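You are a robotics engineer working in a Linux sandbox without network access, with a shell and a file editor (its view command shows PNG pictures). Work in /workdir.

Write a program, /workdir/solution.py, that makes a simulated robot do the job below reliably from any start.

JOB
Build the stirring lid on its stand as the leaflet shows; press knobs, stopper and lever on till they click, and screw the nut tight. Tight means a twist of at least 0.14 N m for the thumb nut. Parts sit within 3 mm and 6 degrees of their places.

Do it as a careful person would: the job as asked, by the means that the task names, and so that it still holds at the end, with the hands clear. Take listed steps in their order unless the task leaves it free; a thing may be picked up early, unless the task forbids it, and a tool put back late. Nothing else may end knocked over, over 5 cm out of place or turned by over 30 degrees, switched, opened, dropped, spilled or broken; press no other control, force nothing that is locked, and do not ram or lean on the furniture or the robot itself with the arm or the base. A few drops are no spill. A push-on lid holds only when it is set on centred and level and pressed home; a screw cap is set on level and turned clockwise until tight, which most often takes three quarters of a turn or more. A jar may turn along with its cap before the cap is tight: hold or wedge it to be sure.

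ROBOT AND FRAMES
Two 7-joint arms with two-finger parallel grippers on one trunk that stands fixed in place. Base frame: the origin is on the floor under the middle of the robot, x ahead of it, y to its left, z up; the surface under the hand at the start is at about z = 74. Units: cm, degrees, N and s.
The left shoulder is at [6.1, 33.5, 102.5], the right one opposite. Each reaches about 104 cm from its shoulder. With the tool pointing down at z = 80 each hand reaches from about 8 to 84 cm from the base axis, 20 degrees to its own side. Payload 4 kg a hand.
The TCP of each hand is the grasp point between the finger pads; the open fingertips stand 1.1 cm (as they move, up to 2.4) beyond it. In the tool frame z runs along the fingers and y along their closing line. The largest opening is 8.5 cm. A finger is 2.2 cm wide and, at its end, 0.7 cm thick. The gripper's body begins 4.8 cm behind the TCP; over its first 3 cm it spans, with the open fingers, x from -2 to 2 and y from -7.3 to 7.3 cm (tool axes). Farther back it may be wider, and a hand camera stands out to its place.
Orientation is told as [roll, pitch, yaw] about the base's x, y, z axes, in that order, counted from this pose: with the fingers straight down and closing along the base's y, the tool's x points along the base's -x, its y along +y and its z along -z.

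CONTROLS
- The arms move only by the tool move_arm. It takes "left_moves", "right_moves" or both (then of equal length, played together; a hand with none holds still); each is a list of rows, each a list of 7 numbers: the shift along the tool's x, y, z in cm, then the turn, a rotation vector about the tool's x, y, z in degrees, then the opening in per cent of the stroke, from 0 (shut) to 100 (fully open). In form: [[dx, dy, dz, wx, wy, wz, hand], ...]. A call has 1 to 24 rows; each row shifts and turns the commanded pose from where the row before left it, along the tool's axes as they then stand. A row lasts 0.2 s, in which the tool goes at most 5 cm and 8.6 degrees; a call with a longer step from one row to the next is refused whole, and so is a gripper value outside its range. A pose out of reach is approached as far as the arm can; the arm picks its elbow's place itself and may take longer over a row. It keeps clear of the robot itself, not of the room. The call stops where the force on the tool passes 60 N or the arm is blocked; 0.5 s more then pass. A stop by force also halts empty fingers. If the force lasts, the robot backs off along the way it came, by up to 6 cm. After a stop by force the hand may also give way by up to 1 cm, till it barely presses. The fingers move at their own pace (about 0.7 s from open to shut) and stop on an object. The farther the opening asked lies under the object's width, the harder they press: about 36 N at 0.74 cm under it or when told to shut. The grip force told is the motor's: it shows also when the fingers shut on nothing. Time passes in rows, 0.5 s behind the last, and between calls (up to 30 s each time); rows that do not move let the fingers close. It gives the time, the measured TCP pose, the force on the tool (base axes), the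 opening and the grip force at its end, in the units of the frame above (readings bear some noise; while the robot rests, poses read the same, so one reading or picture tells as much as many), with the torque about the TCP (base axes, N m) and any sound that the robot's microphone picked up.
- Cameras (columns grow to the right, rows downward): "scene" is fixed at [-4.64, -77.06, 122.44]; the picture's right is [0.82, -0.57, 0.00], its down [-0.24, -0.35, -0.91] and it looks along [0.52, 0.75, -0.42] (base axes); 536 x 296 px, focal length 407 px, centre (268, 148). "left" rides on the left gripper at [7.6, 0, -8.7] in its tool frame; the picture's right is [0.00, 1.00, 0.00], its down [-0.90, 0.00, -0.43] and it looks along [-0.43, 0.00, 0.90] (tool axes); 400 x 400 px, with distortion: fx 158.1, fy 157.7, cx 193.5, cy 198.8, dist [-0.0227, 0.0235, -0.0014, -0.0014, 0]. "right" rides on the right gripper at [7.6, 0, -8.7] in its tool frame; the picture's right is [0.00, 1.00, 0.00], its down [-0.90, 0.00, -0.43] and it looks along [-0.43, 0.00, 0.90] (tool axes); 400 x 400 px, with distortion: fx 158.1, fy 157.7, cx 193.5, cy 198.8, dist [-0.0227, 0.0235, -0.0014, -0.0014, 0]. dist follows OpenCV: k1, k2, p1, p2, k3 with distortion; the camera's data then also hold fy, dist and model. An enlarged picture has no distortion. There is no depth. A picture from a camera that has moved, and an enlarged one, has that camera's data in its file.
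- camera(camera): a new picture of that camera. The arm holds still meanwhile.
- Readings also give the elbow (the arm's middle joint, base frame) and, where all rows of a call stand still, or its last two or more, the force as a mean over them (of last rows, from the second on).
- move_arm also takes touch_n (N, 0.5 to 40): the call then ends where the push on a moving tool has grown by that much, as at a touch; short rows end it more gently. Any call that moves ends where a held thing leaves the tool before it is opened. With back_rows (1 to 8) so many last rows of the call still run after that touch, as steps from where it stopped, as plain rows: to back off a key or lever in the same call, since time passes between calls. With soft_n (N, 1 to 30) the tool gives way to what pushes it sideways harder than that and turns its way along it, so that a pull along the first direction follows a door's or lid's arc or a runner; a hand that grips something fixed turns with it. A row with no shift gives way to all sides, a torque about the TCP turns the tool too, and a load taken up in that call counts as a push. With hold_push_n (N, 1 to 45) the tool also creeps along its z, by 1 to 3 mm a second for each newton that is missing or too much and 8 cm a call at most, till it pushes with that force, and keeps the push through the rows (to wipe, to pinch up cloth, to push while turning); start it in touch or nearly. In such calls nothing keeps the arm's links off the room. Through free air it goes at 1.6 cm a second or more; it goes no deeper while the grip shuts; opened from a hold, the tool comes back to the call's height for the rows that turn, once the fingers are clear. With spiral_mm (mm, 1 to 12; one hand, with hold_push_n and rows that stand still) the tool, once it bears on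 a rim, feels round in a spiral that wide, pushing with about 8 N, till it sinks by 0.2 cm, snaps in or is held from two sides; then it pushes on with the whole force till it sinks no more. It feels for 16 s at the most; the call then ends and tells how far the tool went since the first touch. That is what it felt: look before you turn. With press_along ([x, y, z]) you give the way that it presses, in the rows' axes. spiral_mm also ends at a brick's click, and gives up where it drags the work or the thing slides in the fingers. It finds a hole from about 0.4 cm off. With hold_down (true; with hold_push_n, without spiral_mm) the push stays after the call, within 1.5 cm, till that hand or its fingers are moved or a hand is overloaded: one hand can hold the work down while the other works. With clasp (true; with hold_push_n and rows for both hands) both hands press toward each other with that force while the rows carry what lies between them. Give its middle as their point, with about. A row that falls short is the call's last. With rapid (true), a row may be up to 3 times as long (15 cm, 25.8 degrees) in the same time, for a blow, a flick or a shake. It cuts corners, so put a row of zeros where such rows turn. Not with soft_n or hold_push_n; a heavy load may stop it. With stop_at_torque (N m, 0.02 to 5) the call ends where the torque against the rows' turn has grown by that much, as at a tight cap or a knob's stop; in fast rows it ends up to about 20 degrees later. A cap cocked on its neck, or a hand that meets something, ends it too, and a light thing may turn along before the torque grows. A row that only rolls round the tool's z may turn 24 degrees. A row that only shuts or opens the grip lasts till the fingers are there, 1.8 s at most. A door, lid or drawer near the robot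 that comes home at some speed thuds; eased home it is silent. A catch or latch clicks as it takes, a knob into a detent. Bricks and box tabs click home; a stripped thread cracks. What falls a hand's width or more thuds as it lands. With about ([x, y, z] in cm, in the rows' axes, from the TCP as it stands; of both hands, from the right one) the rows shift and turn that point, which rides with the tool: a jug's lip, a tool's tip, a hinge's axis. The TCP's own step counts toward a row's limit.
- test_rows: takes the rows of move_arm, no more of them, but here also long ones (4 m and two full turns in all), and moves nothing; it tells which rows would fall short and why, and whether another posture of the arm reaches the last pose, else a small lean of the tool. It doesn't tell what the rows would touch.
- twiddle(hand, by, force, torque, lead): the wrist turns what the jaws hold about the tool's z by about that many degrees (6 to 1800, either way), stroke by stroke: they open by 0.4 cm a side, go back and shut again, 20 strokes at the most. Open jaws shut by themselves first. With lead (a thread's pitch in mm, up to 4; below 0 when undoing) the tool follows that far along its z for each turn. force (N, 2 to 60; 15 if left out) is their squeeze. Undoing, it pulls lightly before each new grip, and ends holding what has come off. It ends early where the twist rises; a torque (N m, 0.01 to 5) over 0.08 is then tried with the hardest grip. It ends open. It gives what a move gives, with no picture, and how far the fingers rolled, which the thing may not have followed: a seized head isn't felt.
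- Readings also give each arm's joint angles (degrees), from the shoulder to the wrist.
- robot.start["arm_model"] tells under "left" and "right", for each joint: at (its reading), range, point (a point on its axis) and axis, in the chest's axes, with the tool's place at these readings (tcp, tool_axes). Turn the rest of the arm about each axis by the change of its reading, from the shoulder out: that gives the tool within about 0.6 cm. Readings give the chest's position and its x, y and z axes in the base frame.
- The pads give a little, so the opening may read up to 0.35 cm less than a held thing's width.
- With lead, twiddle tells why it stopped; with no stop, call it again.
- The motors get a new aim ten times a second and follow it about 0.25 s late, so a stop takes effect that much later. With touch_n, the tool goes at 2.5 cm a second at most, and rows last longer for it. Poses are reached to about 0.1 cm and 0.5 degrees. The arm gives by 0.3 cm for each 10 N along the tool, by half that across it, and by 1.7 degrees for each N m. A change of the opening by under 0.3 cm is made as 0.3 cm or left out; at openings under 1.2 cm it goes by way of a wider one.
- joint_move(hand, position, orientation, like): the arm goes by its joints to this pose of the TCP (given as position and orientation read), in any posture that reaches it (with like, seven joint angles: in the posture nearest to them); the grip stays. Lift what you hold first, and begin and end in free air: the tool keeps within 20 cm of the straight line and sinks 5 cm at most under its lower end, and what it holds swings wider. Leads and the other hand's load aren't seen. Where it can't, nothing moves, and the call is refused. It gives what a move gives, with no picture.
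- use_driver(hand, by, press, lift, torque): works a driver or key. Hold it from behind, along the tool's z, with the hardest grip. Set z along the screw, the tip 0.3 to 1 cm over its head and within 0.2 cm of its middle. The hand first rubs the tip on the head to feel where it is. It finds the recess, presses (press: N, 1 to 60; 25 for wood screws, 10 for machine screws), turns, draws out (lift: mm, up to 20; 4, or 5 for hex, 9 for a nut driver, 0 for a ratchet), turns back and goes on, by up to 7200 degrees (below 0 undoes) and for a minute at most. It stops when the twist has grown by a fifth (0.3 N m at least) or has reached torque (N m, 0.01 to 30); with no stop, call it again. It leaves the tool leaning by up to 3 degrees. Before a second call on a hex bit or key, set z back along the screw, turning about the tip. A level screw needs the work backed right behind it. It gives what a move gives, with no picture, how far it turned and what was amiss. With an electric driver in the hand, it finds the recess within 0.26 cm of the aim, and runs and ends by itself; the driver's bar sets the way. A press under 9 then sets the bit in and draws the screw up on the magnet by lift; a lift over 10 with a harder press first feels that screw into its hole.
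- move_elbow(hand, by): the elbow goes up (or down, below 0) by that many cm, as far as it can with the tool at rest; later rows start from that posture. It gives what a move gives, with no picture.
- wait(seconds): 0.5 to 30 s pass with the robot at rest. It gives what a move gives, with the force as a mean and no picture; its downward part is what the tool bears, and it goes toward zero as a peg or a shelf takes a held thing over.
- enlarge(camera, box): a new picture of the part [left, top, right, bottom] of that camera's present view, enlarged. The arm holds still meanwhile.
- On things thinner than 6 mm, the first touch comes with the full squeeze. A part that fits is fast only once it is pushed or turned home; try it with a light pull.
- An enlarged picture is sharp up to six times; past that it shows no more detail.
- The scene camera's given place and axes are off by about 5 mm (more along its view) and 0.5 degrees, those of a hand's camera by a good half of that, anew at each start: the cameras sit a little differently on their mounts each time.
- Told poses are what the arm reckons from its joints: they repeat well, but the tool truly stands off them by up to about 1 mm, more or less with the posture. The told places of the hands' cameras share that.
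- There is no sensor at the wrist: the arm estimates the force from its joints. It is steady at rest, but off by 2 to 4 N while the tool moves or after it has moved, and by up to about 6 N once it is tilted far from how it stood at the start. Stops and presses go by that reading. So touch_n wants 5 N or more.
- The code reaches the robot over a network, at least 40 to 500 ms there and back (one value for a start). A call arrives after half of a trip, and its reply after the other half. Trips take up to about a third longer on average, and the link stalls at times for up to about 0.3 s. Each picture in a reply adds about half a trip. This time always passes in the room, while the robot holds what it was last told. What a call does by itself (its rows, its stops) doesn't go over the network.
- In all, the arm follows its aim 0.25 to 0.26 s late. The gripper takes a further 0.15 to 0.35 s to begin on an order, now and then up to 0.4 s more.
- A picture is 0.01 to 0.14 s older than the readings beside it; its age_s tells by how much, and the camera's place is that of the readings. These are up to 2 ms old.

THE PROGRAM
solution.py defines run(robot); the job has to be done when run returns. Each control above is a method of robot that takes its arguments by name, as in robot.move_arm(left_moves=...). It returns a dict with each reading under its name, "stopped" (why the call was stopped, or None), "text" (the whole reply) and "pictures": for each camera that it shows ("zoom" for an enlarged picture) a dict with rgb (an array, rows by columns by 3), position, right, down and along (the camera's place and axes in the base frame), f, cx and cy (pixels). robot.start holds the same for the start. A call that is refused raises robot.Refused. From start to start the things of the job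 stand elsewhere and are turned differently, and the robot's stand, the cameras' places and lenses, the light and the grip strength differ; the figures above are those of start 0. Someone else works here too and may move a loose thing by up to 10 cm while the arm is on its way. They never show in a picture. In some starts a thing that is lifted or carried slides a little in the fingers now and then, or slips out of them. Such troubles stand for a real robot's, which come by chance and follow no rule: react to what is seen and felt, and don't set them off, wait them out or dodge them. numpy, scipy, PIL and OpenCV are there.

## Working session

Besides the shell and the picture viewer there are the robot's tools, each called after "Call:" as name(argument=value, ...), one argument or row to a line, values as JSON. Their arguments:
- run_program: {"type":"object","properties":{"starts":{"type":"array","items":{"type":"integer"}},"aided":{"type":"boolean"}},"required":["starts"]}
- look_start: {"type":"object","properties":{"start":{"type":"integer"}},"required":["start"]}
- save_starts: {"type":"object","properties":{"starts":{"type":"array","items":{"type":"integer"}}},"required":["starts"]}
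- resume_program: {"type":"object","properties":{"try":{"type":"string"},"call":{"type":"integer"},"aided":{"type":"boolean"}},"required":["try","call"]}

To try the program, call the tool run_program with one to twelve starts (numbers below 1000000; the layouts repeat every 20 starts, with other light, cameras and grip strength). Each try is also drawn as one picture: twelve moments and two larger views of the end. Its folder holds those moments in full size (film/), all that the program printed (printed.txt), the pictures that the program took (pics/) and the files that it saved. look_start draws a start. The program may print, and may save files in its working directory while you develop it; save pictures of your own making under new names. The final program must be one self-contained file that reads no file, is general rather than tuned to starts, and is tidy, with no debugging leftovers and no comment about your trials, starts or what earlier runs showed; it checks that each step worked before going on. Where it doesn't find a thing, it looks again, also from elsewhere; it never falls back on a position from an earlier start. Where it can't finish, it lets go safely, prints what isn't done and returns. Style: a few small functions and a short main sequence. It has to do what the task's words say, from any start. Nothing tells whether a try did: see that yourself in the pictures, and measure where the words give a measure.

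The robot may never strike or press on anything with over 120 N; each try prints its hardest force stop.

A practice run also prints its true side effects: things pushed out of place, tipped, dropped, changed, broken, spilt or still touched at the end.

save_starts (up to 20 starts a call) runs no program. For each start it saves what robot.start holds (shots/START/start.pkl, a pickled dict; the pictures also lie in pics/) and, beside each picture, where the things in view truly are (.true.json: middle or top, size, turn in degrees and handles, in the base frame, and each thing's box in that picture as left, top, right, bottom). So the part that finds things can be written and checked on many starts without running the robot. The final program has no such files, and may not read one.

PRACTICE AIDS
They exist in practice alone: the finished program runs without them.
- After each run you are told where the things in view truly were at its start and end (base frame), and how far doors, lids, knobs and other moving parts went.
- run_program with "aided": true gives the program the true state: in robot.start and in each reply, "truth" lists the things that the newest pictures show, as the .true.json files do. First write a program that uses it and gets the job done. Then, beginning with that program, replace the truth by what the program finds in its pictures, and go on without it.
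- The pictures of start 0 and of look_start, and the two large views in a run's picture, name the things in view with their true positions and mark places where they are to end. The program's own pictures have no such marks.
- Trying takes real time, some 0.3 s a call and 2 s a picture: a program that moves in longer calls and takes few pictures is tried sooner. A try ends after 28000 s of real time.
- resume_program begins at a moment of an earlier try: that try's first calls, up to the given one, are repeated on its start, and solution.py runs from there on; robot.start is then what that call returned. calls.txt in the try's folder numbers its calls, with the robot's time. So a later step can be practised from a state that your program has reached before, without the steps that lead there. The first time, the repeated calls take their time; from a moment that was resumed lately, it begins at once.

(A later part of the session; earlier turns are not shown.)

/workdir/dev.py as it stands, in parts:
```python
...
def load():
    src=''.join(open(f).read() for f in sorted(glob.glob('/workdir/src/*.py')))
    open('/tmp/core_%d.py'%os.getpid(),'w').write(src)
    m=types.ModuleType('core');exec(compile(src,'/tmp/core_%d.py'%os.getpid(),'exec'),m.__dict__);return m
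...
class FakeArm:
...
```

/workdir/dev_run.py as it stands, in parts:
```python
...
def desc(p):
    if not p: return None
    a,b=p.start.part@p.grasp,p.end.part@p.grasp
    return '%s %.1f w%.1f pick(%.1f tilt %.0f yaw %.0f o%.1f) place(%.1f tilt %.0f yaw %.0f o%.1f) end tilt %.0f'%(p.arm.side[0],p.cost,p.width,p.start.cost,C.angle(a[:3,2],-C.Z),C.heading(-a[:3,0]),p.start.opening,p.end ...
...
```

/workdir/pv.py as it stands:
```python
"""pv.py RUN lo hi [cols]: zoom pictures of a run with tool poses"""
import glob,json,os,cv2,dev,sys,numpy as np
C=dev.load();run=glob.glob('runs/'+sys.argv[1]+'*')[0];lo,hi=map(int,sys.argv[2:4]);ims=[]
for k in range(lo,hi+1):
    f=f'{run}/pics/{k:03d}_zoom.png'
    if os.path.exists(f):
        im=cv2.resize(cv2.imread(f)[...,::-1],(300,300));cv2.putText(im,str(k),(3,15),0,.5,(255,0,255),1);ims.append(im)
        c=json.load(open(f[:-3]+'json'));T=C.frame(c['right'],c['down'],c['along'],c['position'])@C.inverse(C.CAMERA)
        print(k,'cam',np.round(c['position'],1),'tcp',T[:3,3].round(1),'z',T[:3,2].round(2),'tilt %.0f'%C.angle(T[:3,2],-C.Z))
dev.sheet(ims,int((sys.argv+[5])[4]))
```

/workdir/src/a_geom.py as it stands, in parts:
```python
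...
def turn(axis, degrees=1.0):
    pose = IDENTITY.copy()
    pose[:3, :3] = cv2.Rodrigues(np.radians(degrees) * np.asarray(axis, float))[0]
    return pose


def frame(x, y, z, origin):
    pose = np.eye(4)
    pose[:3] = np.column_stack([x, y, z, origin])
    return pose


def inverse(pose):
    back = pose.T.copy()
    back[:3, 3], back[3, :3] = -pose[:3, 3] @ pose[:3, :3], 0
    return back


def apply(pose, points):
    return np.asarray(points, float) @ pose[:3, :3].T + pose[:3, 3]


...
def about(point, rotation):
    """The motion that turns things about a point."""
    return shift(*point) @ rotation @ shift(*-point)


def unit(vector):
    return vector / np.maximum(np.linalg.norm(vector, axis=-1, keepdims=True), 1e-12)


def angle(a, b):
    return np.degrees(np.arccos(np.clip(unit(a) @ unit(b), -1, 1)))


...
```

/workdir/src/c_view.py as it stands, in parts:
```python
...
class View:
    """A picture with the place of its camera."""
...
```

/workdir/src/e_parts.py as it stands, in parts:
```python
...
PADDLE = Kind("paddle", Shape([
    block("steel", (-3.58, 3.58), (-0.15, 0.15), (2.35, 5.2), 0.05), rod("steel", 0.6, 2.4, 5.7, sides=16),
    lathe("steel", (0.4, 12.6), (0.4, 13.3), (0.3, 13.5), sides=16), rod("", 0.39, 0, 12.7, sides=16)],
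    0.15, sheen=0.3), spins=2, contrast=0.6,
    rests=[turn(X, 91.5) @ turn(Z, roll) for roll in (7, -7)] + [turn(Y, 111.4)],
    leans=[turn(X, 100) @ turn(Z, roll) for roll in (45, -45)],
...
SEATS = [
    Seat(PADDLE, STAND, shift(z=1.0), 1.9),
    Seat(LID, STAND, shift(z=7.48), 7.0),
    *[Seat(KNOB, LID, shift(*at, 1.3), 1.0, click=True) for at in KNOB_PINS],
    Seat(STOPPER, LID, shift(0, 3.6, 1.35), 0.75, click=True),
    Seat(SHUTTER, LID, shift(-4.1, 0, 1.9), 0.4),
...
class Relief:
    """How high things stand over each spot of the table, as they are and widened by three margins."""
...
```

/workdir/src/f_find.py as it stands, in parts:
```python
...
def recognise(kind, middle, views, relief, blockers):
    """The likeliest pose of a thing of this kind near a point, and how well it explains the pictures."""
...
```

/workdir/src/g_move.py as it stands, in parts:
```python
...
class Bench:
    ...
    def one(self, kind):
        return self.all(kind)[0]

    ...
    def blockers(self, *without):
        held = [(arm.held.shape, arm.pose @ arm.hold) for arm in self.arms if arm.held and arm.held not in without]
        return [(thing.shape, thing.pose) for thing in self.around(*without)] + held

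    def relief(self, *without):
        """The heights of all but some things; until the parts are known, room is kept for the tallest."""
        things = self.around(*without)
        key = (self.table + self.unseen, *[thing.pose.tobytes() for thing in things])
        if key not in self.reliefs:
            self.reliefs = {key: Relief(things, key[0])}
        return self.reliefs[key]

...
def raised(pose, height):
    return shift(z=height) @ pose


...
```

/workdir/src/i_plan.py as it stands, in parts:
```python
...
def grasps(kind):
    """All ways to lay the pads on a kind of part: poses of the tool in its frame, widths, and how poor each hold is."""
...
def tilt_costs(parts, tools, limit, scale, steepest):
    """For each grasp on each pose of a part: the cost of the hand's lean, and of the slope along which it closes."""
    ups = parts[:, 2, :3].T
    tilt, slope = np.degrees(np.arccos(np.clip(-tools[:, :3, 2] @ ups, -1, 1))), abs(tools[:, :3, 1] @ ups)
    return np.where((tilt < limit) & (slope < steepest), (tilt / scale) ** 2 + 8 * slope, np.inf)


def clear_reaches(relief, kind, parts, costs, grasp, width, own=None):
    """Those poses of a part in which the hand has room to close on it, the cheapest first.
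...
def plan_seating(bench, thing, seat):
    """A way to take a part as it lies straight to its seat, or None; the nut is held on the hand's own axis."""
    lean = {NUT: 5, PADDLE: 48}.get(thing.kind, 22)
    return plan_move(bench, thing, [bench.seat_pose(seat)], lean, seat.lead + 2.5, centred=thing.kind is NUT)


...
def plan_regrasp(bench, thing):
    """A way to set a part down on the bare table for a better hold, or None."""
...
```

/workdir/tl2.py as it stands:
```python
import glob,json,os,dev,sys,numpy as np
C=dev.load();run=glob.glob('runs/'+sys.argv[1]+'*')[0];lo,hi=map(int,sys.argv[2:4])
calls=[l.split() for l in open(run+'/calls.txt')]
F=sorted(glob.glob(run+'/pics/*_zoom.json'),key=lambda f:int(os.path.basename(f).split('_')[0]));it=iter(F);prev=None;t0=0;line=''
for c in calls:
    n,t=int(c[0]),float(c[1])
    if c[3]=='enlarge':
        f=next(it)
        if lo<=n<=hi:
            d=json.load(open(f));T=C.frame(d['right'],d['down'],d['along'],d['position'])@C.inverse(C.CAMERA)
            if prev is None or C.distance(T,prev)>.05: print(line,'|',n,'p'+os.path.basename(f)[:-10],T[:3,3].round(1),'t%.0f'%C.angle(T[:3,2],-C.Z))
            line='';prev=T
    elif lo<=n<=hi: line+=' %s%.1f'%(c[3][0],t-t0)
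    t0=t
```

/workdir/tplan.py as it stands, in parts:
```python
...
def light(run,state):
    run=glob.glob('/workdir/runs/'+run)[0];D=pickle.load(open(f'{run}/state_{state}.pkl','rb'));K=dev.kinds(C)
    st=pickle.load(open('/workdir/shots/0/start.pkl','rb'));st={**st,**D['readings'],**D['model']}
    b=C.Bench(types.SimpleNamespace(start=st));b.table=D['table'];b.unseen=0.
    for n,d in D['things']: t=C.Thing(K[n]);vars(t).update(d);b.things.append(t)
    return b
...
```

View /workdir/runs/065_start136/film.png

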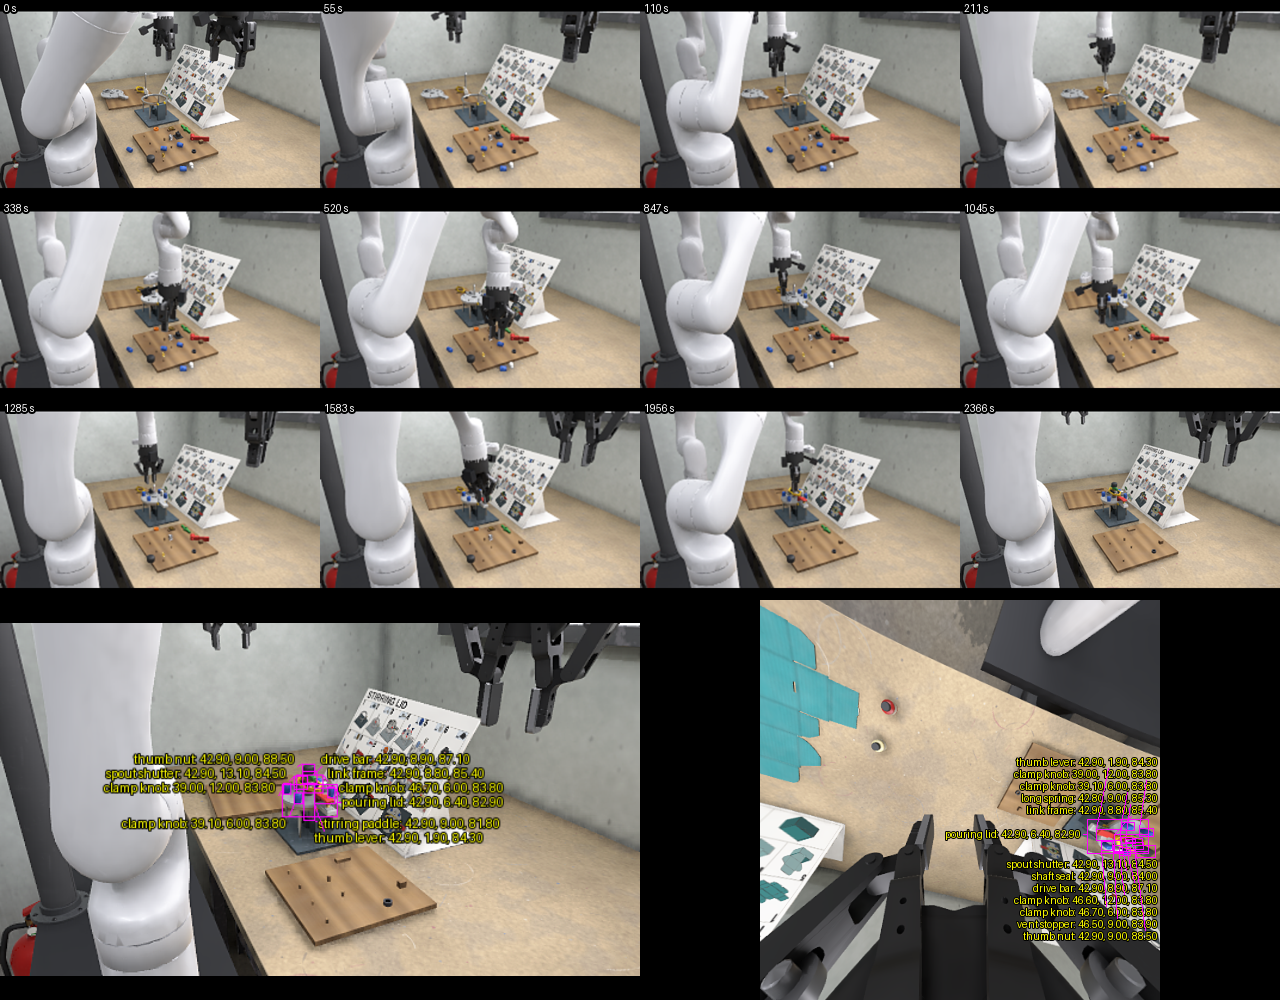

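Call:
run_program(
  starts=[100,101,105,106,108,129,133,135,137,138],
)

```text
start 100: the program ran to its end; ended at 1802 s after 972 calls; force stops 0; side effects: none; picture: runs/066_start100/film.png
truly, at the start (base frame, cm): stirring paddle middle [52.0, 27.0, 81.9], turned -90.0 degrees; pouring lid middle [37.8, 28.7, 76.6], turned -100.0 degrees; spout shutter middle [47.4, -17.9, 76.4], turned -90.0 degrees; short spring middle [39.4, -18.8, 75.8], turned -166.0 degrees; link frame middle [52.0, 37.8, 76.3], turned -90.0 degrees; shaft seal middle [41.9, -12.7, 75.6], turned -90.0 degrees; long spring middle [45.9, -24.2, 76.1], turned -135.0 degrees; thrust washer middle [47.4, -12.7, 76.1], turned -90.0 degrees; drive bar middle [53.4, -13.2, 75.7], turned -123.0 degrees; clamp knob middle [34.9, -7.1, 75.0], turned 96.0 degrees; clamp knob middle [42.4, -16.4, 75.9], turned 35.0 degrees; clamp knob middle [36.4, -23.1, 76.2], turned -90.0 degrees; clamp knob middle [31.2, -29.6, 74.7], turned 162.0 degrees; vent stopper middle [52.4, -36.7, 74.7], turned -90.0 degrees; thumb lever middle [52.4, -26.0, 76.7], turned -90.0 degrees; thumb nut middle [34.9, -17.4, 76.0], turned -65.0 degrees
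truly, at the end (base frame, cm): stirring paddle middle [47.9, 4.0, 81.7], turned -90.0 degrees; pouring lid middle [47.9, 1.4, 82.9], turned -90.0 degrees; spout shutter middle [47.9, 8.1, 84.5], turned -90.0 degrees; short spring middle [47.8, -5.1, 84.0], turned 180.0 degrees; link frame middle [47.8, 3.7, 85.4], turned -91.0 degrees; shaft seal middle [47.9, 4.1, 84.0], turned -139.0 degrees; long spring middle [47.8, 4.0, 85.3], turned -142.0 degrees; thrust washer middle [47.9, 4.1, 86.4], turned -9.0 degrees; drive bar middle [47.9, 4.1, 87.1], turned -91.0 degrees; clamp knob middle [51.7, 1.0, 83.8], turned 103.0 degrees; clamp knob middle [44.1, 1.1, 83.8], turned -100.0 degrees; clamp knob middle [51.7, 7.0, 83.8], turned -132.0 degrees; clamp knob middle [44.1, 7.1, 83.8], turned -158.0 degrees; vent stopper middle [51.5, 4.0, 83.9], turned -157.0 degrees; thumb lever middle [47.8, -3.0, 84.3], turned -91.0 degrees; thumb nut middle [47.9, 4.0, 88.5], turned -37.0 degrees

start 101: the program ran to its end; ended at 1768 s after 872 calls; force stops 0; side effects: none; picture: runs/066_start101/film.png
truly, at the start (base frame, cm): stirring paddle middle [56.9, 26.1, 81.9], turned -91.0 degrees; pouring lid middle [45.2, 34.4, 76.6], turned 99.0 degrees; spout shutter middle [52.4, -12.9, 76.4], turned -90.0 degrees; short spring middle [44.7, -17.7, 75.8], turned 149.0 degrees; link frame middle [57.1, 36.9, 76.3], turned -91.0 degrees; shaft seal middle [43.2, -26.3, 75.6], turned 99.0 degrees; long spring middle [44.4, -13.9, 76.1], turned -135.0 degrees; thrust washer middle [52.4, -7.7, 76.1], turned -90.0 degrees; drive bar middle [57.4, -10.0, 75.7], turned -90.0 degrees; clamp knob middle [47.8, -25.4, 75.9], turned -26.0 degrees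; clamp knob middle [50.9, -20.4, 75.9], turned 111.0 degrees; clamp knob middle [41.4, -18.1, 76.2], turned -90.0 degrees; clamp knob middle [38.4, -25.5, 75.9], turned -174.0 degrees; vent stopper middle [38.6, -7.1, 75.8], turned 81.0 degrees; thumb lever middle [57.4, -21.0, 76.7], turned -90.0 degrees; thumb nut middle [47.2, -7.3, 76.0], turned -41.0 degrees
truly, at the end (base frame, cm): stirring paddle middle [52.9, 9.0, 81.7], turned -89.0 degrees; pouring lid middle [52.9, 6.3, 82.9], turned -90.0 degrees; spout shutter middle [53.0, 13.1, 84.5], turned -90.0 degrees; short spring middle [53.0, -0.1, 84.0], turned 148.0 degrees; link frame middle [52.9, 8.8, 85.4], turned -91.0 degrees; shaft seal middle [52.9, 9.0, 84.0], turned 84.0 degrees; long spring middle [53.0, 8.9, 85.3], turned -129.0 degrees; thrust washer middle [52.9, 8.9, 86.4], turned 69.0 degrees; drive bar middle [52.9, 8.9, 87.1], turned -90.0 degrees; clamp knob middle [49.1, 6.0, 83.8], turned -152.0 degrees; clamp knob middle [49.1, 12.0, 83.8], turned 131.0 degrees; clamp knob middle [56.7, 6.0, 83.8], turned -143.0 degrees; clamp knob middle [56.7, 12.0, 83.8], turned 125.0 degrees; vent stopper middle [56.5, 9.0, 83.9], turned -82.0 degrees; thumb lever middle [52.8, 1.9, 84.3], turned -92.0 degrees; thumb nut middle [52.9, 9.0, 88.5], turned -28.0 degrees

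start 105: the program ran to its end; ended at 1960 s after 1008 calls; force stops 0; side effects: none; picture: runs/066_start105/film.png
truly, at the start (base frame, cm): stirring paddle middle [46.2, 28.8, 81.9], turned -89.0 degrees; pouring lid middle [30.4, 32.2, 76.6], turned 96.0 degrees; spout shutter middle [40.0, -13.5, 76.4], turned -94.0 degrees; short spring middle [36.9, -18.1, 75.8], turned -90.0 degrees; link frame middle [46.0, 39.6, 76.3], turned -89.0 degrees; shaft seal middle [26.9, -4.3, 74.4], turned 52.0 degrees; long spring middle [47.6, -15.4, 76.1], turned 69.0 degrees; thrust washer middle [42.4, -7.7, 76.1], turned -90.0 degrees; drive bar middle [47.4, -10.0, 75.7], turned -90.0 degrees; clamp knob middle [30.3, -11.2, 75.9], turned 103.0 degrees; clamp knob middle [33.5, -11.6, 75.9], turned -89.0 degrees; clamp knob middle [32.9, -19.6, 75.9], turned -72.0 degrees; clamp knob middle [38.4, -4.9, 75.9], turned 48.0 degrees; vent stopper middle [37.5, -25.9, 75.8], turned 36.0 degrees; thumb lever middle [47.4, -21.0, 76.7], turned -90.0 degrees; thumb nut middle [31.8, -24.8, 76.0], turned 107.0 degrees
truly, at the end (base frame, cm): stirring paddle middle [42.9, 9.0, 81.8], turned -89.0 degrees; pouring lid middle [42.8, 6.3, 82.9], turned -90.0 degrees; spout shutter middle [42.8, 13.1, 84.5], turned -90.0 degrees; short spring middle [42.8, -0.2, 84.0], turned -72.0 degrees; link frame middle [42.8, 8.7, 85.4], turned -90.0 degrees; shaft seal middle [42.8, 9.0, 84.0], turned 125.0 degrees; long spring middle [42.7, 9.0, 85.3], turned 164.0 degrees; thrust washer middle [42.8, 9.0, 86.4], turned -41.0 degrees; drive bar middle [42.8, 9.0, 87.1], turned -90.0 degrees; clamp knob middle [46.6, 6.0, 83.8], turned 62.0 degrees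; clamp knob middle [39.0, 6.0, 83.8], turned 144.0 degrees; clamp knob middle [39.0, 12.0, 83.8], turned -128.0 degrees; clamp knob middle [46.6, 12.0, 83.8], turned 21.0 degrees; vent stopper middle [46.4, 9.0, 83.9], turned 140.0 degrees; thumb lever middle [42.9, 1.9, 84.3], turned -90.0 degrees; thumb nut middle [42.8, 9.0, 88.5], turned -99.0 degrees

start 106: the program ran to its end; ended at 741 s after 419 calls; force stops 0; side effects: none; picture: runs/066_start106/film.png
truly, at the start (base frame, cm): stirring paddle middle [50.7, 23.7, 81.9], turned -92.0 degrees; pouring lid middle [38.0, 30.6, 76.6], turned 77.0 degrees; spout shutter middle [47.6, -21.2, 76.4], turned -143.0 degrees; link frame middle [51.0, 34.5, 76.3], turned -92.0 degrees; shaft seal middle [53.2, -32.5, 74.4], turned 171.0 degrees; long spring middle [43.2, -26.2, 76.1], turned 118.0 degrees; thrust washer middle [47.4, -12.7, 76.1], turned -90.0 degrees; drive bar middle [52.4, -15.0, 75.7], turned -90.0 degrees; clamp knob middle [33.9, -13.1, 75.9], turned -51.0 degrees; clamp knob middle [36.4, -17.9, 76.2], turned -90.0 degrees; clamp knob middle [40.5, -17.8, 75.9], turned -36.0 degrees; clamp knob middle [36.4, -28.3, 76.2], turned -90.0 degrees; vent stopper middle [36.8, -33.1, 74.6], turned 8.0 degrees; thumb lever middle [52.4, -26.0, 76.7], turned -90.0 degrees; thumb nut middle [31.7, -18.7, 75.4], turned 83.0 degrees; lid stand middle [47.9, 2.8, 78.4], turned -90.0 degrees
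truly, at the end (base frame, cm): stirring paddle middle [41.2, 12.1, 74.7], turned -60.0 degrees; pouring lid middle [38.0, 30.6, 76.6], turned 77.0 degrees; spout shutter middle [47.6, -21.2, 76.4], turned -143.0 degrees; short spring middle [48.0, -16.4, 75.8], turned 55.0 degrees; link frame middle [51.0, 34.5, 76.3], turned -92.0 degrees; shaft seal middle [53.2, -32.5, 74.4], turned 171.0 degrees; long spring middle [43.2, -26.2, 76.1], turned 118.0 degrees; thrust washer middle [47.4, -12.7, 76.1], turned -90.0 degrees; drive bar middle [52.4, -15.0, 75.7], turned -90.0 degrees; clamp knob middle [33.9, -13.1, 75.9], turned -51.0 degrees; clamp knob middle [36.4, -17.9, 76.2], turned -90.0 degrees; clamp knob middle [40.5, -17.8, 75.9], turned -36.0 degrees; clamp knob middle [36.4, -28.3, 76.2], turned -90.0 degrees; vent stopper middle [36.8, -33.1, 74.6], turned 8.0 degrees; thumb lever middle [52.4, -26.0, 76.7], turned -90.0 degrees; thumb nut middle [31.7, -18.7, 75.4], turned 83.0 degrees
Trying again, as the paddle slipped in the fingers.
Trying again, as the paddle lies where it cannot be taken.
Trying again, as the paddle lies where it cannot be taken.
Trying again, as the paddle lies where it cannot be taken.
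Trying again, as the paddle lies where it cannot be taken.
Trying again, as the paddle lies where it cannot be taken.
Trying again, as the paddle lies where it cannot be taken.
Trying again, as the paddle lies where it cannot be taken.
Stopped, as the paddle does not get to its place. Not fitted: paddle, lid, knob, knob, knob, knob, stopper, shutter, short spring, lever, seal, long spring, link frame, washer, drive bar, thumb nut.

start 108: the program ran to its end; ended at 2172 s after 1036 calls; force stops 0; side effects: none; picture: runs/066_start108/film.png
truly, at the start (base frame, cm): stirring paddle middle [50.8, 26.2, 81.9], turned -91.0 degrees; pouring lid middle [37.6, 29.9, 76.6], turned 112.0 degrees; spout shutter middle [47.4, -17.9, 76.4], turned -90.0 degrees; short spring middle [37.6, -21.1, 75.8], turned 11.0 degrees; link frame middle [51.0, 37.0, 76.3], turned -91.0 degrees; shaft seal middle [41.9, -12.7, 75.6], turned -90.0 degrees; long spring middle [45.4, -24.5, 76.1], turned -25.0 degrees; thrust washer middle [47.4, -12.7, 76.1], turned -90.0 degrees; drive bar middle [52.0, -18.0, 75.7], turned -112.0 degrees; clamp knob middle [30.8, -28.7, 74.7], turned -91.0 degrees; clamp knob middle [36.4, -17.9, 76.2], turned -90.0 degrees; clamp knob middle [37.9, -24.4, 75.9], turned -81.0 degrees; clamp knob middle [34.7, -21.3, 75.9], turned -74.0 degrees; vent stopper middle [38.0, -9.6, 75.8], turned 30.0 degrees; thumb lever middle [52.4, -26.0, 76.7], turned -90.0 degrees; thumb nut middle [38.6, -29.6, 76.0], turned 85.0 degrees
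truly, at the end (base frame, cm): stirring paddle middle [47.9, 4.0, 81.7], turned -90.0 degrees; pouring lid middle [47.9, 1.3, 82.9], turned -90.0 degrees; spout shutter middle [47.9, 8.0, 84.5], turned -90.0 degrees; short spring middle [47.9, -5.1, 84.0], turned 24.0 degrees; link frame middle [48.0, 3.7, 85.4], turned -89.0 degrees; shaft seal middle [47.9, 4.0, 84.0], turned -118.0 degrees; long spring middle [48.0, 4.0, 85.3], turned -26.0 degrees; thrust washer middle [48.0, 4.0, 86.4], turned -28.0 degrees; drive bar middle [47.9, 4.0, 87.1], turned -90.0 degrees; clamp knob middle [51.7, 7.0, 83.8], turned 80.0 degrees; clamp knob middle [51.7, 1.0, 83.8], turned -70.0 degrees; clamp knob middle [44.1, 7.0, 83.8], turned 136.0 degrees; clamp knob middle [44.1, 1.0, 83.8], turned 29.0 degrees; vent stopper middle [51.5, 4.0, 83.9], turned 155.0 degrees; thumb lever middle [48.0, -3.1, 84.3], turned -89.0 degrees; thumb nut middle [47.9, 4.0, 88.5], turned 41.0 degrees

start 129: the program ran to its end; ended at 1737 s after 993 calls; force stops 0; side effects: none; picture: runs/066_start129/film.png
truly, at the start (base frame, cm): stirring paddle middle [51.9, 36.1, 81.9], turned -91.0 degrees; pouring lid middle [36.2, 37.2, 76.6], turned -106.0 degrees; spout shutter middle [47.4, -7.9, 76.4], turned -90.0 degrees; short spring middle [39.9, -14.7, 75.8], turned -62.0 degrees; link frame middle [52.1, 46.9, 76.3], turned -91.0 degrees; shaft seal middle [51.1, -23.6, 74.4], turned -67.0 degrees; long spring middle [52.6, -10.2, 76.1], turned 55.0 degrees; thrust washer middle [47.4, -2.7, 76.1], turned -90.0 degrees; drive bar middle [52.4, -5.0, 75.7], turned -90.0 degrees; clamp knob middle [35.3, 2.8, 74.7], turned 100.0 degrees; clamp knob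 middle [46.5, -12.5, 75.9], turned -77.0 degrees; clamp knob middle [40.0, -10.8, 75.9], turned -85.0 degrees; clamp knob middle [30.8, -13.1, 74.7], turned 116.0 degrees; vent stopper middle [47.4, -18.3, 76.3], turned -90.0 degrees; thumb lever middle [52.4, -16.0, 76.7], turned -90.0 degrees; thumb nut middle [31.7, -7.0, 75.4], turned 152.0 degrees
truly, at the end (base frame, cm): stirring paddle middle [47.8, 14.0, 81.8], turned -89.0 degrees; pouring lid middle [47.8, 11.3, 82.9], turned -90.0 degrees; spout shutter middle [47.8, 18.1, 84.5], turned -90.0 degrees; short spring middle [47.8, 4.8, 84.0], turned -79.0 degrees; link frame middle [47.8, 13.8, 85.4], turned -90.0 degrees; shaft seal middle [47.8, 13.9, 84.0], turned -7.0 degrees; long spring middle [47.7, 13.9, 85.3], turned 159.0 degrees; thrust washer middle [47.7, 13.9, 86.4], turned -20.0 degrees; drive bar middle [47.7, 13.9, 87.1], turned -89.0 degrees; clamp knob middle [44.0, 10.9, 83.8], turned 94.0 degrees; clamp knob middle [44.0, 16.9, 83.8], turned -109.0 degrees; clamp knob middle [51.6, 10.9, 83.8], turned -26.0 degrees; clamp knob middle [51.6, 16.9, 83.8], turned -50.0 degrees; vent stopper middle [51.4, 13.9, 83.9], turned -114.0 degrees; thumb lever middle [47.8, 6.8, 84.3], turned -90.0 degrees; thumb nut middle [47.7, 13.9, 88.5], turned -103.0 degrees

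start 133: the program ran to its end; ended at 1848 s after 963 calls; force stops 0; side effects: none; picture: runs/066_start133/film.png
truly, at the start (base frame, cm): stirring paddle middle [52.8, 34.6, 81.9], turned -96.0 degrees; pouring lid middle [39.6, 36.1, 76.6], turned -176.0 degrees; spout shutter middle [52.4, -7.9, 76.4], turned -90.0 degrees; short spring middle [42.9, -14.2, 75.8], turned -121.0 degrees; link frame middle [53.9, 45.4, 76.3], turned -96.0 degrees; shaft seal middle [37.1, -7.1, 75.0], turned -91.0 degrees; long spring middle [54.2, -12.3, 76.1], turned 89.0 degrees; thrust washer middle [52.4, -2.7, 76.1], turned -90.0 degrees; drive bar middle [57.4, -5.0, 75.7], turned -90.0 degrees; clamp knob middle [36.7, 1.2, 75.0], turned 137.0 degrees; clamp knob middle [43.4, -10.0, 75.9], turned -60.0 degrees; clamp knob middle [50.1, -13.3, 75.9], turned 20.0 degrees; clamp knob middle [47.3, -0.1, 75.9], turned -29.0 degrees; vent stopper middle [50.3, -22.5, 74.6], turned -114.0 degrees; thumb lever middle [57.4, -16.0, 76.7], turned -90.0 degrees; thumb nut middle [36.8, -20.9, 75.4], turned -107.0 degrees
truly, at the end (base frame, cm): stirring paddle middle [52.9, 14.0, 81.8], turned -89.0 degrees; pouring lid middle [52.9, 11.4, 82.9], turned -89.0 degrees; spout shutter middle [52.8, 18.2, 84.5], turned -89.0 degrees; short spring middle [53.0, 4.9, 84.0], turned -126.0 degrees; link frame middle [52.9, 13.8, 85.4], turned -89.0 degrees; shaft seal middle [52.8, 14.0, 84.0], turned 136.0 degrees; long spring middle [52.8, 14.1, 85.3], turned 128.0 degrees; thrust washer middle [52.8, 14.0, 86.4], turned -36.0 degrees; drive bar middle [52.8, 14.0, 87.1], turned -89.0 degrees; clamp knob middle [56.7, 11.1, 83.8], turned -103.0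 degrees; clamp knob middle [56.6, 17.1, 83.8], turned -89.0 degrees; clamp knob middle [49.1, 11.0, 83.8], turned -89.0 degrees; clamp knob middle [49.0, 17.0, 83.8], turned 167.0 degrees; vent stopper middle [56.4, 14.1, 83.9], turned -99.0 degrees; thumb lever middle [52.9, 6.9, 84.3], turned -90.0 degrees; thumb nut middle [52.9, 14.0, 88.5], turned -171.0 degrees

start 135: the program ran to its end; ended at 2040 s after 1145 calls; force stops 0; side effects: none; picture: runs/066_start135/film.png
truly, at the start (base frame, cm): stirring paddle middle [51.5, 28.9, 81.9], turned -81.0 degrees; pouring lid middle [37.2, 30.2, 76.6], turned 70.0 degrees; spout shutter middle [47.4, -17.9, 76.4], turned -90.0 degrees; short spring middle [44.4, -21.2, 75.8], turned -96.0 degrees; link frame middle [49.8, 39.5, 76.3], turned -81.0 degrees; shaft seal middle [32.4, -9.6, 74.9], turned -104.0 degrees; long spring middle [40.1, -26.0, 76.1], turned -150.0 degrees; thrust washer middle [47.4, -12.7, 76.1], turned -90.0 degrees; drive bar middle [52.4, -15.0, 75.7], turned -90.0 degrees; clamp knob middle [39.4, -5.2, 74.7], turned -60.0 degrees; clamp knob middle [41.6, -14.8, 75.9], turned -88.0 degrees; clamp knob middle [40.1, -20.0, 75.9], turned -79.0 degrees; clamp knob middle [35.0, -15.0, 75.9], turned -23.0 degrees; vent stopper middle [47.3, -30.9, 75.8], turned 179.0 degrees; thumb lever middle [52.4, -26.0, 76.7], turned -90.0 degrees; thumb nut middle [44.7, -27.1, 76.0], turned 71.0 degrees
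truly, at the end (base frame, cm): stirring paddle middle [47.9, 4.0, 81.8], turned -89.0 degrees; pouring lid middle [47.9, 1.3, 82.9], turned -90.0 degrees; spout shutter middle [47.8, 8.1, 84.5], turned -90.0 degrees; short spring middle [47.9, -5.2, 84.0], turned -91.0 degrees; link frame middle [47.8, 3.7, 85.4], turned -89.0 degrees; shaft seal middle [47.9, 3.9, 84.0], turned 125.0 degrees; long spring middle [48.0, 3.9, 85.3], turned -94.0 degrees; thrust washer middle [47.9, 3.9, 86.4], turned -60.0 degrees; drive bar middle [47.9, 3.9, 87.1], turned -91.0 degrees; clamp knob middle [44.1, 6.9, 83.8], turned -108.0 degrees; clamp knob middle [51.7, 6.9, 83.8], turned 145.0 degrees; clamp knob middle [44.1, 0.9, 83.8], turned 97.0 degrees; clamp knob middle [51.7, 0.9, 83.8], turned -143.0 degrees; vent stopper middle [51.5, 3.9, 83.9], turned 95.0 degrees; thumb lever middle [48.0, -3.2, 84.3], turned -89.0 degrees; thumb nut middle [47.9, 3.9, 88.5], turned 99.0 degrees

start 137: the program ran to its end; ended at 1999 s after 1021 calls; force stops 0; side effects: none; picture: runs/066_start137/film.png
truly, at the start (base frame, cm): stirring paddle middle [46.4, 25.7, 81.9], turned -90.0 degrees; pouring lid middle [35.9, 29.7, 76.6], turned 81.0 degrees; spout shutter middle [42.4, -12.9, 76.4], turned -90.0 degrees; short spring middle [41.6, -22.0, 75.8], turned -163.0 degrees; link frame middle [46.5, 36.5, 76.3], turned -90.0 degrees; shaft seal middle [36.9, -7.7, 75.6], turned -90.0 degrees; long spring middle [40.4, -17.9, 76.1], turned -175.0 degrees; thrust washer middle [42.4, -7.7, 76.1], turned -90.0 degrees; drive bar middle [47.4, -10.0, 75.7], turned -90.0 degrees; clamp knob middle [26.3, -8.9, 75.0], turned -149.0 degrees; clamp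 knob middle [34.0, -14.2, 75.9], turned 177.0 degrees; clamp knob middle [44.2, -16.8, 75.9], turned -77.0 degrees; clamp knob middle [31.2, -30.4, 74.7], turned 178.0 degrees; vent stopper middle [32.7, -7.8, 75.8], turned -80.0 degrees; thumb lever middle [47.4, -21.0, 76.7], turned -90.0 degrees; thumb nut middle [23.9, -11.1, 74.8], turned -130.0 degrees
truly, at the end (base frame, cm): stirring paddle middle [42.9, 9.0, 81.8], turned -89.0 degrees; pouring lid middle [42.8, 6.3, 82.9], turned -90.0 degrees; spout shutter middle [42.9, 13.0, 84.5], turned -90.0 degrees; short spring middle [42.9, -0.3, 84.0], turned -147.0 degrees; link frame middle [42.8, 8.7, 85.4], turned -91.0 degrees; shaft seal middle [42.8, 8.9, 84.0], turned -130.0 degrees; long spring middle [42.7, 8.9, 85.3], turned -170.0 degrees; thrust washer middle [42.8, 9.0, 86.4], turned 11.0 degrees; drive bar middle [42.8, 9.0, 87.1], turned -90.0 degrees; clamp knob middle [46.6, 5.9, 83.8], turned -55.0 degrees; clamp knob middle [39.0, 11.9, 83.8], turned -155.0 degrees; clamp knob middle [46.6, 11.9, 83.8], turned 149.0 degrees; clamp knob middle [39.0, 5.9, 83.8], turned 63.0 degrees; vent stopper middle [46.4, 8.9, 83.9], turned 10.0 degrees; thumb lever middle [42.8, 1.8, 84.3], turned -91.0 degrees; thumb nut middle [42.8, 9.0, 88.5], turned -28.0 degrees

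start 138: the program ran to its end; ended at 1881 s after 982 calls; force stops 0; side effects: none; picture: runs/066_start138/film.png
truly, at the start (base frame, cm): stirring paddle middle [54.6, 30.3, 81.9], turned -81.0 degrees; pouring lid middle [41.9, 33.8, 76.6], turned -81.0 degrees; spout shutter middle [53.4, -13.5, 76.4], turned 174.0 degrees; short spring middle [53.9, -18.9, 75.8], turned 155.0 degrees; link frame middle [53.0, 41.0, 76.3], turned -81.0 degrees; shaft seal middle [53.0, -25.9, 75.6], turned 7.0 degrees; long spring middle [42.9, -8.4, 76.1], turned 89.0 degrees; thrust washer middle [52.4, -7.7, 76.1], turned -90.0 degrees; drive bar middle [57.4, -10.0, 75.7], turned -90.0 degrees; clamp knob middle [41.8, -2.2, 75.0], turned 90.0 degrees; clamp knob middle [41.4, -12.9, 76.2], turned -90.0 degrees; clamp knob middle [49.1, -21.4, 75.9], turned 172.0 degrees; clamp knob middle [36.5, -20.3, 75.0], turned -143.0 degrees; vent stopper middle [60.9, -10.3, 74.6], turned -17.0 degrees; thumb lever middle [57.4, -21.0, 76.7], turned -90.0 degrees; thumb nut middle [33.5, -25.5, 74.8], turned 75.0 degrees
truly, at the end (base frame, cm): stirring paddle middle [52.9, 9.0, 81.8], turned -89.0 degrees; pouring lid middle [52.8, 6.4, 82.9], turned -90.0 degrees; spout shutter middle [52.8, 13.0, 84.5], turned 90.0 degrees; short spring middle [52.8, -0.2, 84.0], turned 120.0 degrees; link frame middle [52.8, 8.7, 85.4], turned -90.0 degrees; shaft seal middle [52.8, 9.0, 84.0], turned 37.0 degrees; long spring middle [52.8, 9.0, 85.3], turned 71.0 degrees; thrust washer middle [52.8, 9.0, 86.4], turned -67.0 degrees; drive bar middle [52.8, 9.0, 87.1], turned -88.0 degrees; clamp knob middle [56.6, 6.0, 83.8], turned 115.0 degrees;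 clamp knob middle [49.1, 12.0, 83.8], turned -86.0 degrees; clamp knob middle [49.0, 6.0, 83.8], turned 179.0 degrees; clamp knob middle [56.7, 12.0, 83.8], turned 56.0 degrees; vent stopper middle [56.5, 9.0, 83.9], turned 142.0 degrees; thumb lever middle [52.8, 1.9, 84.3], turned -91.0 degrees; thumb nut middle [52.8, 9.0, 88.5], turned -2.0 degrees
Trying again, as the thumb nut is not where it was.
```

```bash
cd /workdir && python3 tl2.py 066_start106 60 175 2>&1 | cut -c1-160 | tail -40; ls runs/066_start106/pics | grep png | tail -5 | tr '\n' ' '; python3 - <<'E'
import glob,os
F=sorted(int(os.path.basename(f).split('_')[0]) for f in glob.glob('runs/066_start106/pics/*_zoom.png'));print(F[-12:])
E
```

```text
 m1.0 | 61 p075 [42.2 -1.3 91.6] t0
 j3.4 m1.1 | 65 p080 [40.8 -3.5 93.2] t0
 j4.8 m1.1 | 69 p085 [43.2  2.  94.1] t0
 j3.9 j3.7 m1.1 | 74 p091 [40.8 13.9 93.1] t0
 j9.2 j5.8 j5.7 m1.0 | 80 p099 [ 45.5 -12.   95.3] t0
 j2.9 m1.1 | 88 p107 [ 45.5 -28.   95.3] t0
 m32.5 j2.3 j2.0 m1.1 | 98 p119 [52.2 39.5 92.1] t15
 m1.9 | 100 p121 [44.6 29.  94.1] t0
 m2.1 | 102 p124 [54.1 16.9 93.6] t0
 m11.1 m2.0 | 105 p128 [50.7 23.7 91.8] t0
 m1.3 m3.0 m1.3 m1.6 | 110 p133 [50.8 23.7 91.3] t0
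 m2.3 m1.3 j3.7 m1.1 | 115 p139 [ 45.5  20.  105.3] t0
 j2.2 j1.7 m1.1 | 124 p149 [ 45.6  36.  105.3] t0
 m2.7 j2.5 j2.3 m1.1 | 134 p159 [ 45.5 -12.   95.3] t0
 j2.9 m1.1 | 142 p168 [ 45.5 -28.   95.3] t0
 m20.1 j2.6 j2.4 m1.0 | 152 p179 [46.6 26.3 86.1] t0
 m1.8 | 154 p181 [36.4 15.8 86.8] t0
 m1.9 | 156 p183 [45.8  3.6 86.2] t0
 j33.2 m1.1 | 159 p187 [ 45.5  20.  105.3] t0
 j2.9 m1.1 | 167 p195 [ 45.5  36.  105.3] t0
445_zoom.png 446_zoom.png 452_zoom.png 454_zoom.png 456_zoom.png [436, 437, 438, 441, 442, 443, 444, 445, 446, 452, 454, 456]
```

View /workdir/runs/066_start106/film.png

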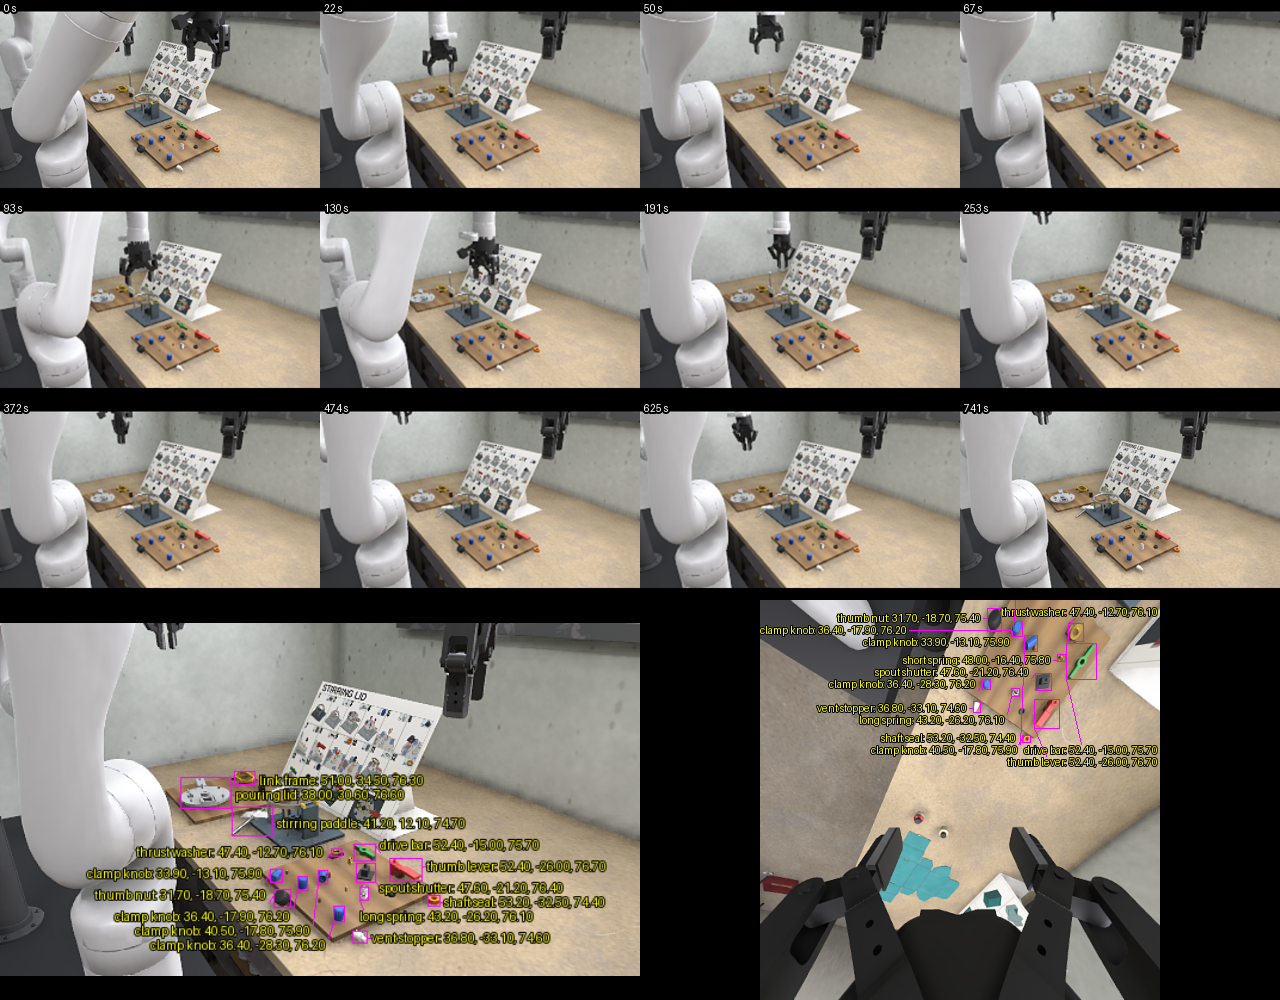

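```bash
cd /workdir && export OMP_NUM_THREADS=1 OPENBLAS_NUM_THREADS=1; python3 pv.py 066_start106 179 183 3; cat > tp106.py <<'E'
import json,glob,cv2,numpy as np,tplan,dev,time,pickle
C=tplan.C
b=tplan.light('025_start26',0);t=b.one(C.PADDLE);print(b.one(C.STAND).pose[:3,3],b.one(C.LARGE_BOARD).pose[:3,3])
V=[]
for k in(179,181,183):
    f=f'runs/066_start106/pics/{k}_zoom.json';p=json.load(open(f));p['rgb']=cv2.imread(f[:-4]+'png')[...,::-1].copy()
    a=dev.FakeArm('left');a.told=C.frame(p['right'],p['down'],p['along'],p['position'])@C.inverse(C.CAMERA);a.width=2.;V.append(C.View(p,a))
pose,share=C.recognise(C.PADDLE,np.array([41.2,12.1,74.7]),V,b.relief(t),b.blockers(t));t.pose=pose
print(share,t.middle,np.round(pose,2).tolist());pickle.dump(pose,open('/tmp/p106.pkl','wb'))
E
timeout 100 python3 tp106.py
```

```text
179 cam [39.3 24.3 94.9] tcp [46.6 26.3 86.1] z [-0.   -0.01 -1.  ] tilt 0
181 cam [29.8 12.  95.4] tcp [36.4 15.8 86.8] z [ 0.  0. -1.] tilt 0
183 cam [39.2 -0.2 94.9] tcp [45.8  3.6 86.2] z [ 0.  0. -1.] tilt 0
[47.9  4.  74. ] [43.5 28.9 73.9]
0.5118910074234009 [41.2 12.2 75.1] [[0.49, -0.08, -0.87, 47.02], [-0.85, 0.16, -0.5, 15.58], [0.18, 0.98, 0.01, 75.08], [0.0, 0.0, 0.0, 1.0]]
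```

View /workdir/v/a.png

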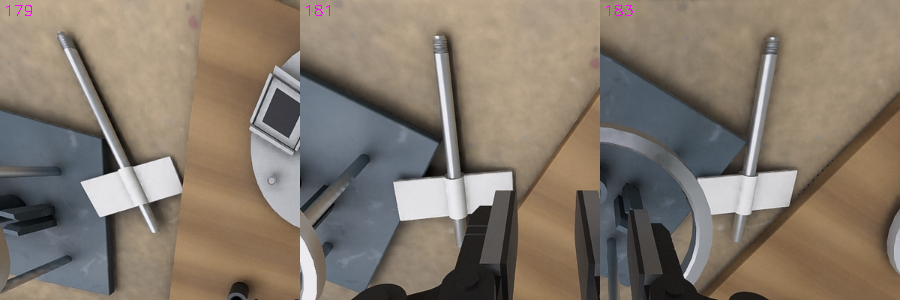

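```bash
cd /workdir && export OMP_NUM_THREADS=1 OPENBLAS_NUM_THREADS=1; cat > tp106b.py <<'E'
import numpy as np,tplan,time,pickle,dev_run as D
C=tplan.C
b=tplan.light('025_start26',0);t=b.one(C.PADDLE);seat=C.SEATS[0];P0=pickle.load(open('/tmp/p106.pkl','rb'))
m=C.apply(P0,t.shape.middle)
for dz,pitch in((-.4,3),(-.4,0),(-.55,3),(-.25,3)):
    t.pose=C.raised(C.about(m,C.turn(C.unit(np.cross(C.Z,P0[:3,2])),pitch))@P0,dz)
    print(dz,pitch,'tip z',C.apply(t.pose,[0,0,13.5])[2],'foot z',t.pose[2,3])
    relief=b.relief(t);tools,widths,costs=C.grasps(C.PADDLE);starts=t.pose@C.PADDLE.symmetries
    tk=C.tilt_costs(starts,tools,68,45,.5);own=C.Relief([t],0.);n_ok=[];t0=time.time()
    idx=np.flatnonzero(np.isfinite(tk.min(1)));print(len(tools),len(idx))
    for n in np.random.default_rng(0).choice(idx,1500,replace=False):
        r=C.clear_reaches(relief,C.PADDLE,starts,tk[n],tools[n],widths[n],own)
        if r: n_ok.append((round(tools[n][2,3],1),int(C.angle((r[0].part@tools[n])[:3,2],-C.Z)),round(costs[n],1)))
    print('takes',len(n_ok),n_ok[:12],'%.0fs'%(time.time()-t0))
    t0=time.time();print('seat',D.desc(C.plan_seating(b,t,seat)),'%.0fs'%(time.time()-t0),flush=True)
    t0=time.time();print('regrasp',D.desc(C.plan_regrasp(b,t)),'%.0fs'%(time.time()-t0),flush=True)
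E
timeout 110 python3 tp106b.py
```

```text
-0.4 3 tip z 74.43636501703432 foot z 75.03786761801697
272292 63708
takes 0 [] 1s
seat None 5s
```

```bash
cd /workdir && cat src/f_find.py | sed -n 1,111p | grep -n "def recognise" -A48; grep -n "def fingertip" -A5 src/*.py
```

```text
86:def recognise(kind, middle, views, relief, blockers):
87-    """The likeliest pose of a thing of this kind near a point, and how well it explains the pictures."""
88-    ranked = [match(kind.shape, attitudes(kind, tilt), middle, views,
89-                    slack=max(1.5, 2.5 * np.linalg.norm(tilt[:2, :3] @ kind.shape.patch)))
90-              for tilt in kind.rests + kind.leans]
91-    best = max(ranks[0][0] for ranks in ranked)
92-    if best < 0.3 * kind.contrast:
93-        return ranked[0][0][1], 0.0
94-    tried = []
95-    for number, ranks in enumerate(ranked):
96-        for score, pose in distinct(ranks, 1 if kind.round else 4):
97-            if score < 0.85 * best:
98-                continue
99-            if number < len(kind.rests):
100-                tried.append(seated(kind, pose, views, relief, blockers))
101-            pose, share = fit(kind.shape, pose, views, blockers=blockers)
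102-            tried.append((pose, share - 0.12))
103-    if kind is PADDLE:
104-        ends_swapped = max(tried, key=lambda pair: pair[1])[0] @ shift(z=7.55) @ turn(Y, 180)
105-        pose, share = fit(kind.shape, ends_swapped, views, blockers=blockers)
106-        tried = [(pose, share * shaft_shows(pose, views)) for pose, share in [*tried, (pose, share - 0.12)]]
107-    tried = [(pose, share * (foot(kind.shape, pose)[2] > relief.table - 1.0)) for pose, share in tried]
108-    pose, share = max(tried, key=lambda pair: pair[1])
109-    if kind in (STOPPER, LONG_SPRING):
110-        share *= ramp(stripes(views, apply(pose, kind.shape.middle)), 0.18 if kind is STOPPER else 0.05, 0.11)
111-    return pose, share * ramp(best / kind.contrast, 0.2, 0.6)
src/b_shape.py:121:def fingertip(width):
src/b_shape.py-122-    """How far the fingertips stand beyond the TCP at an opening."""
src/b_shape.py-123-    return np.sqrt(5.715 ** 2 - (width / 2 - 0.55) ** 2) - 3.266
src/b_shape.py-124-
src/b_shape.py-125-
src/b_shape.py-126-@functools.cache
--
src/h_survey.py:67:def fingertip_views(bench, arm):
src/h_survey.py-68-    """Pictures of those fingertips that stand out against the bare table."""
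src/h_survey.py-69-    eye, found = (arm.pose @ CAMERA)[:3, 3], []
src/h_survey.py-70-    for tip in apply(arm.pose, [(1, 4.5 * side, 0) for side in PAIR]):
src/h_survey.py-71-        behind = eye + (tip - eye) * (bench.table - eye[2]) / (tip[2] - eye[2])
src/h_survey.py-72-        ahead, aside, _ = behind - bench.one(STAND).pose[:3, 3]
```

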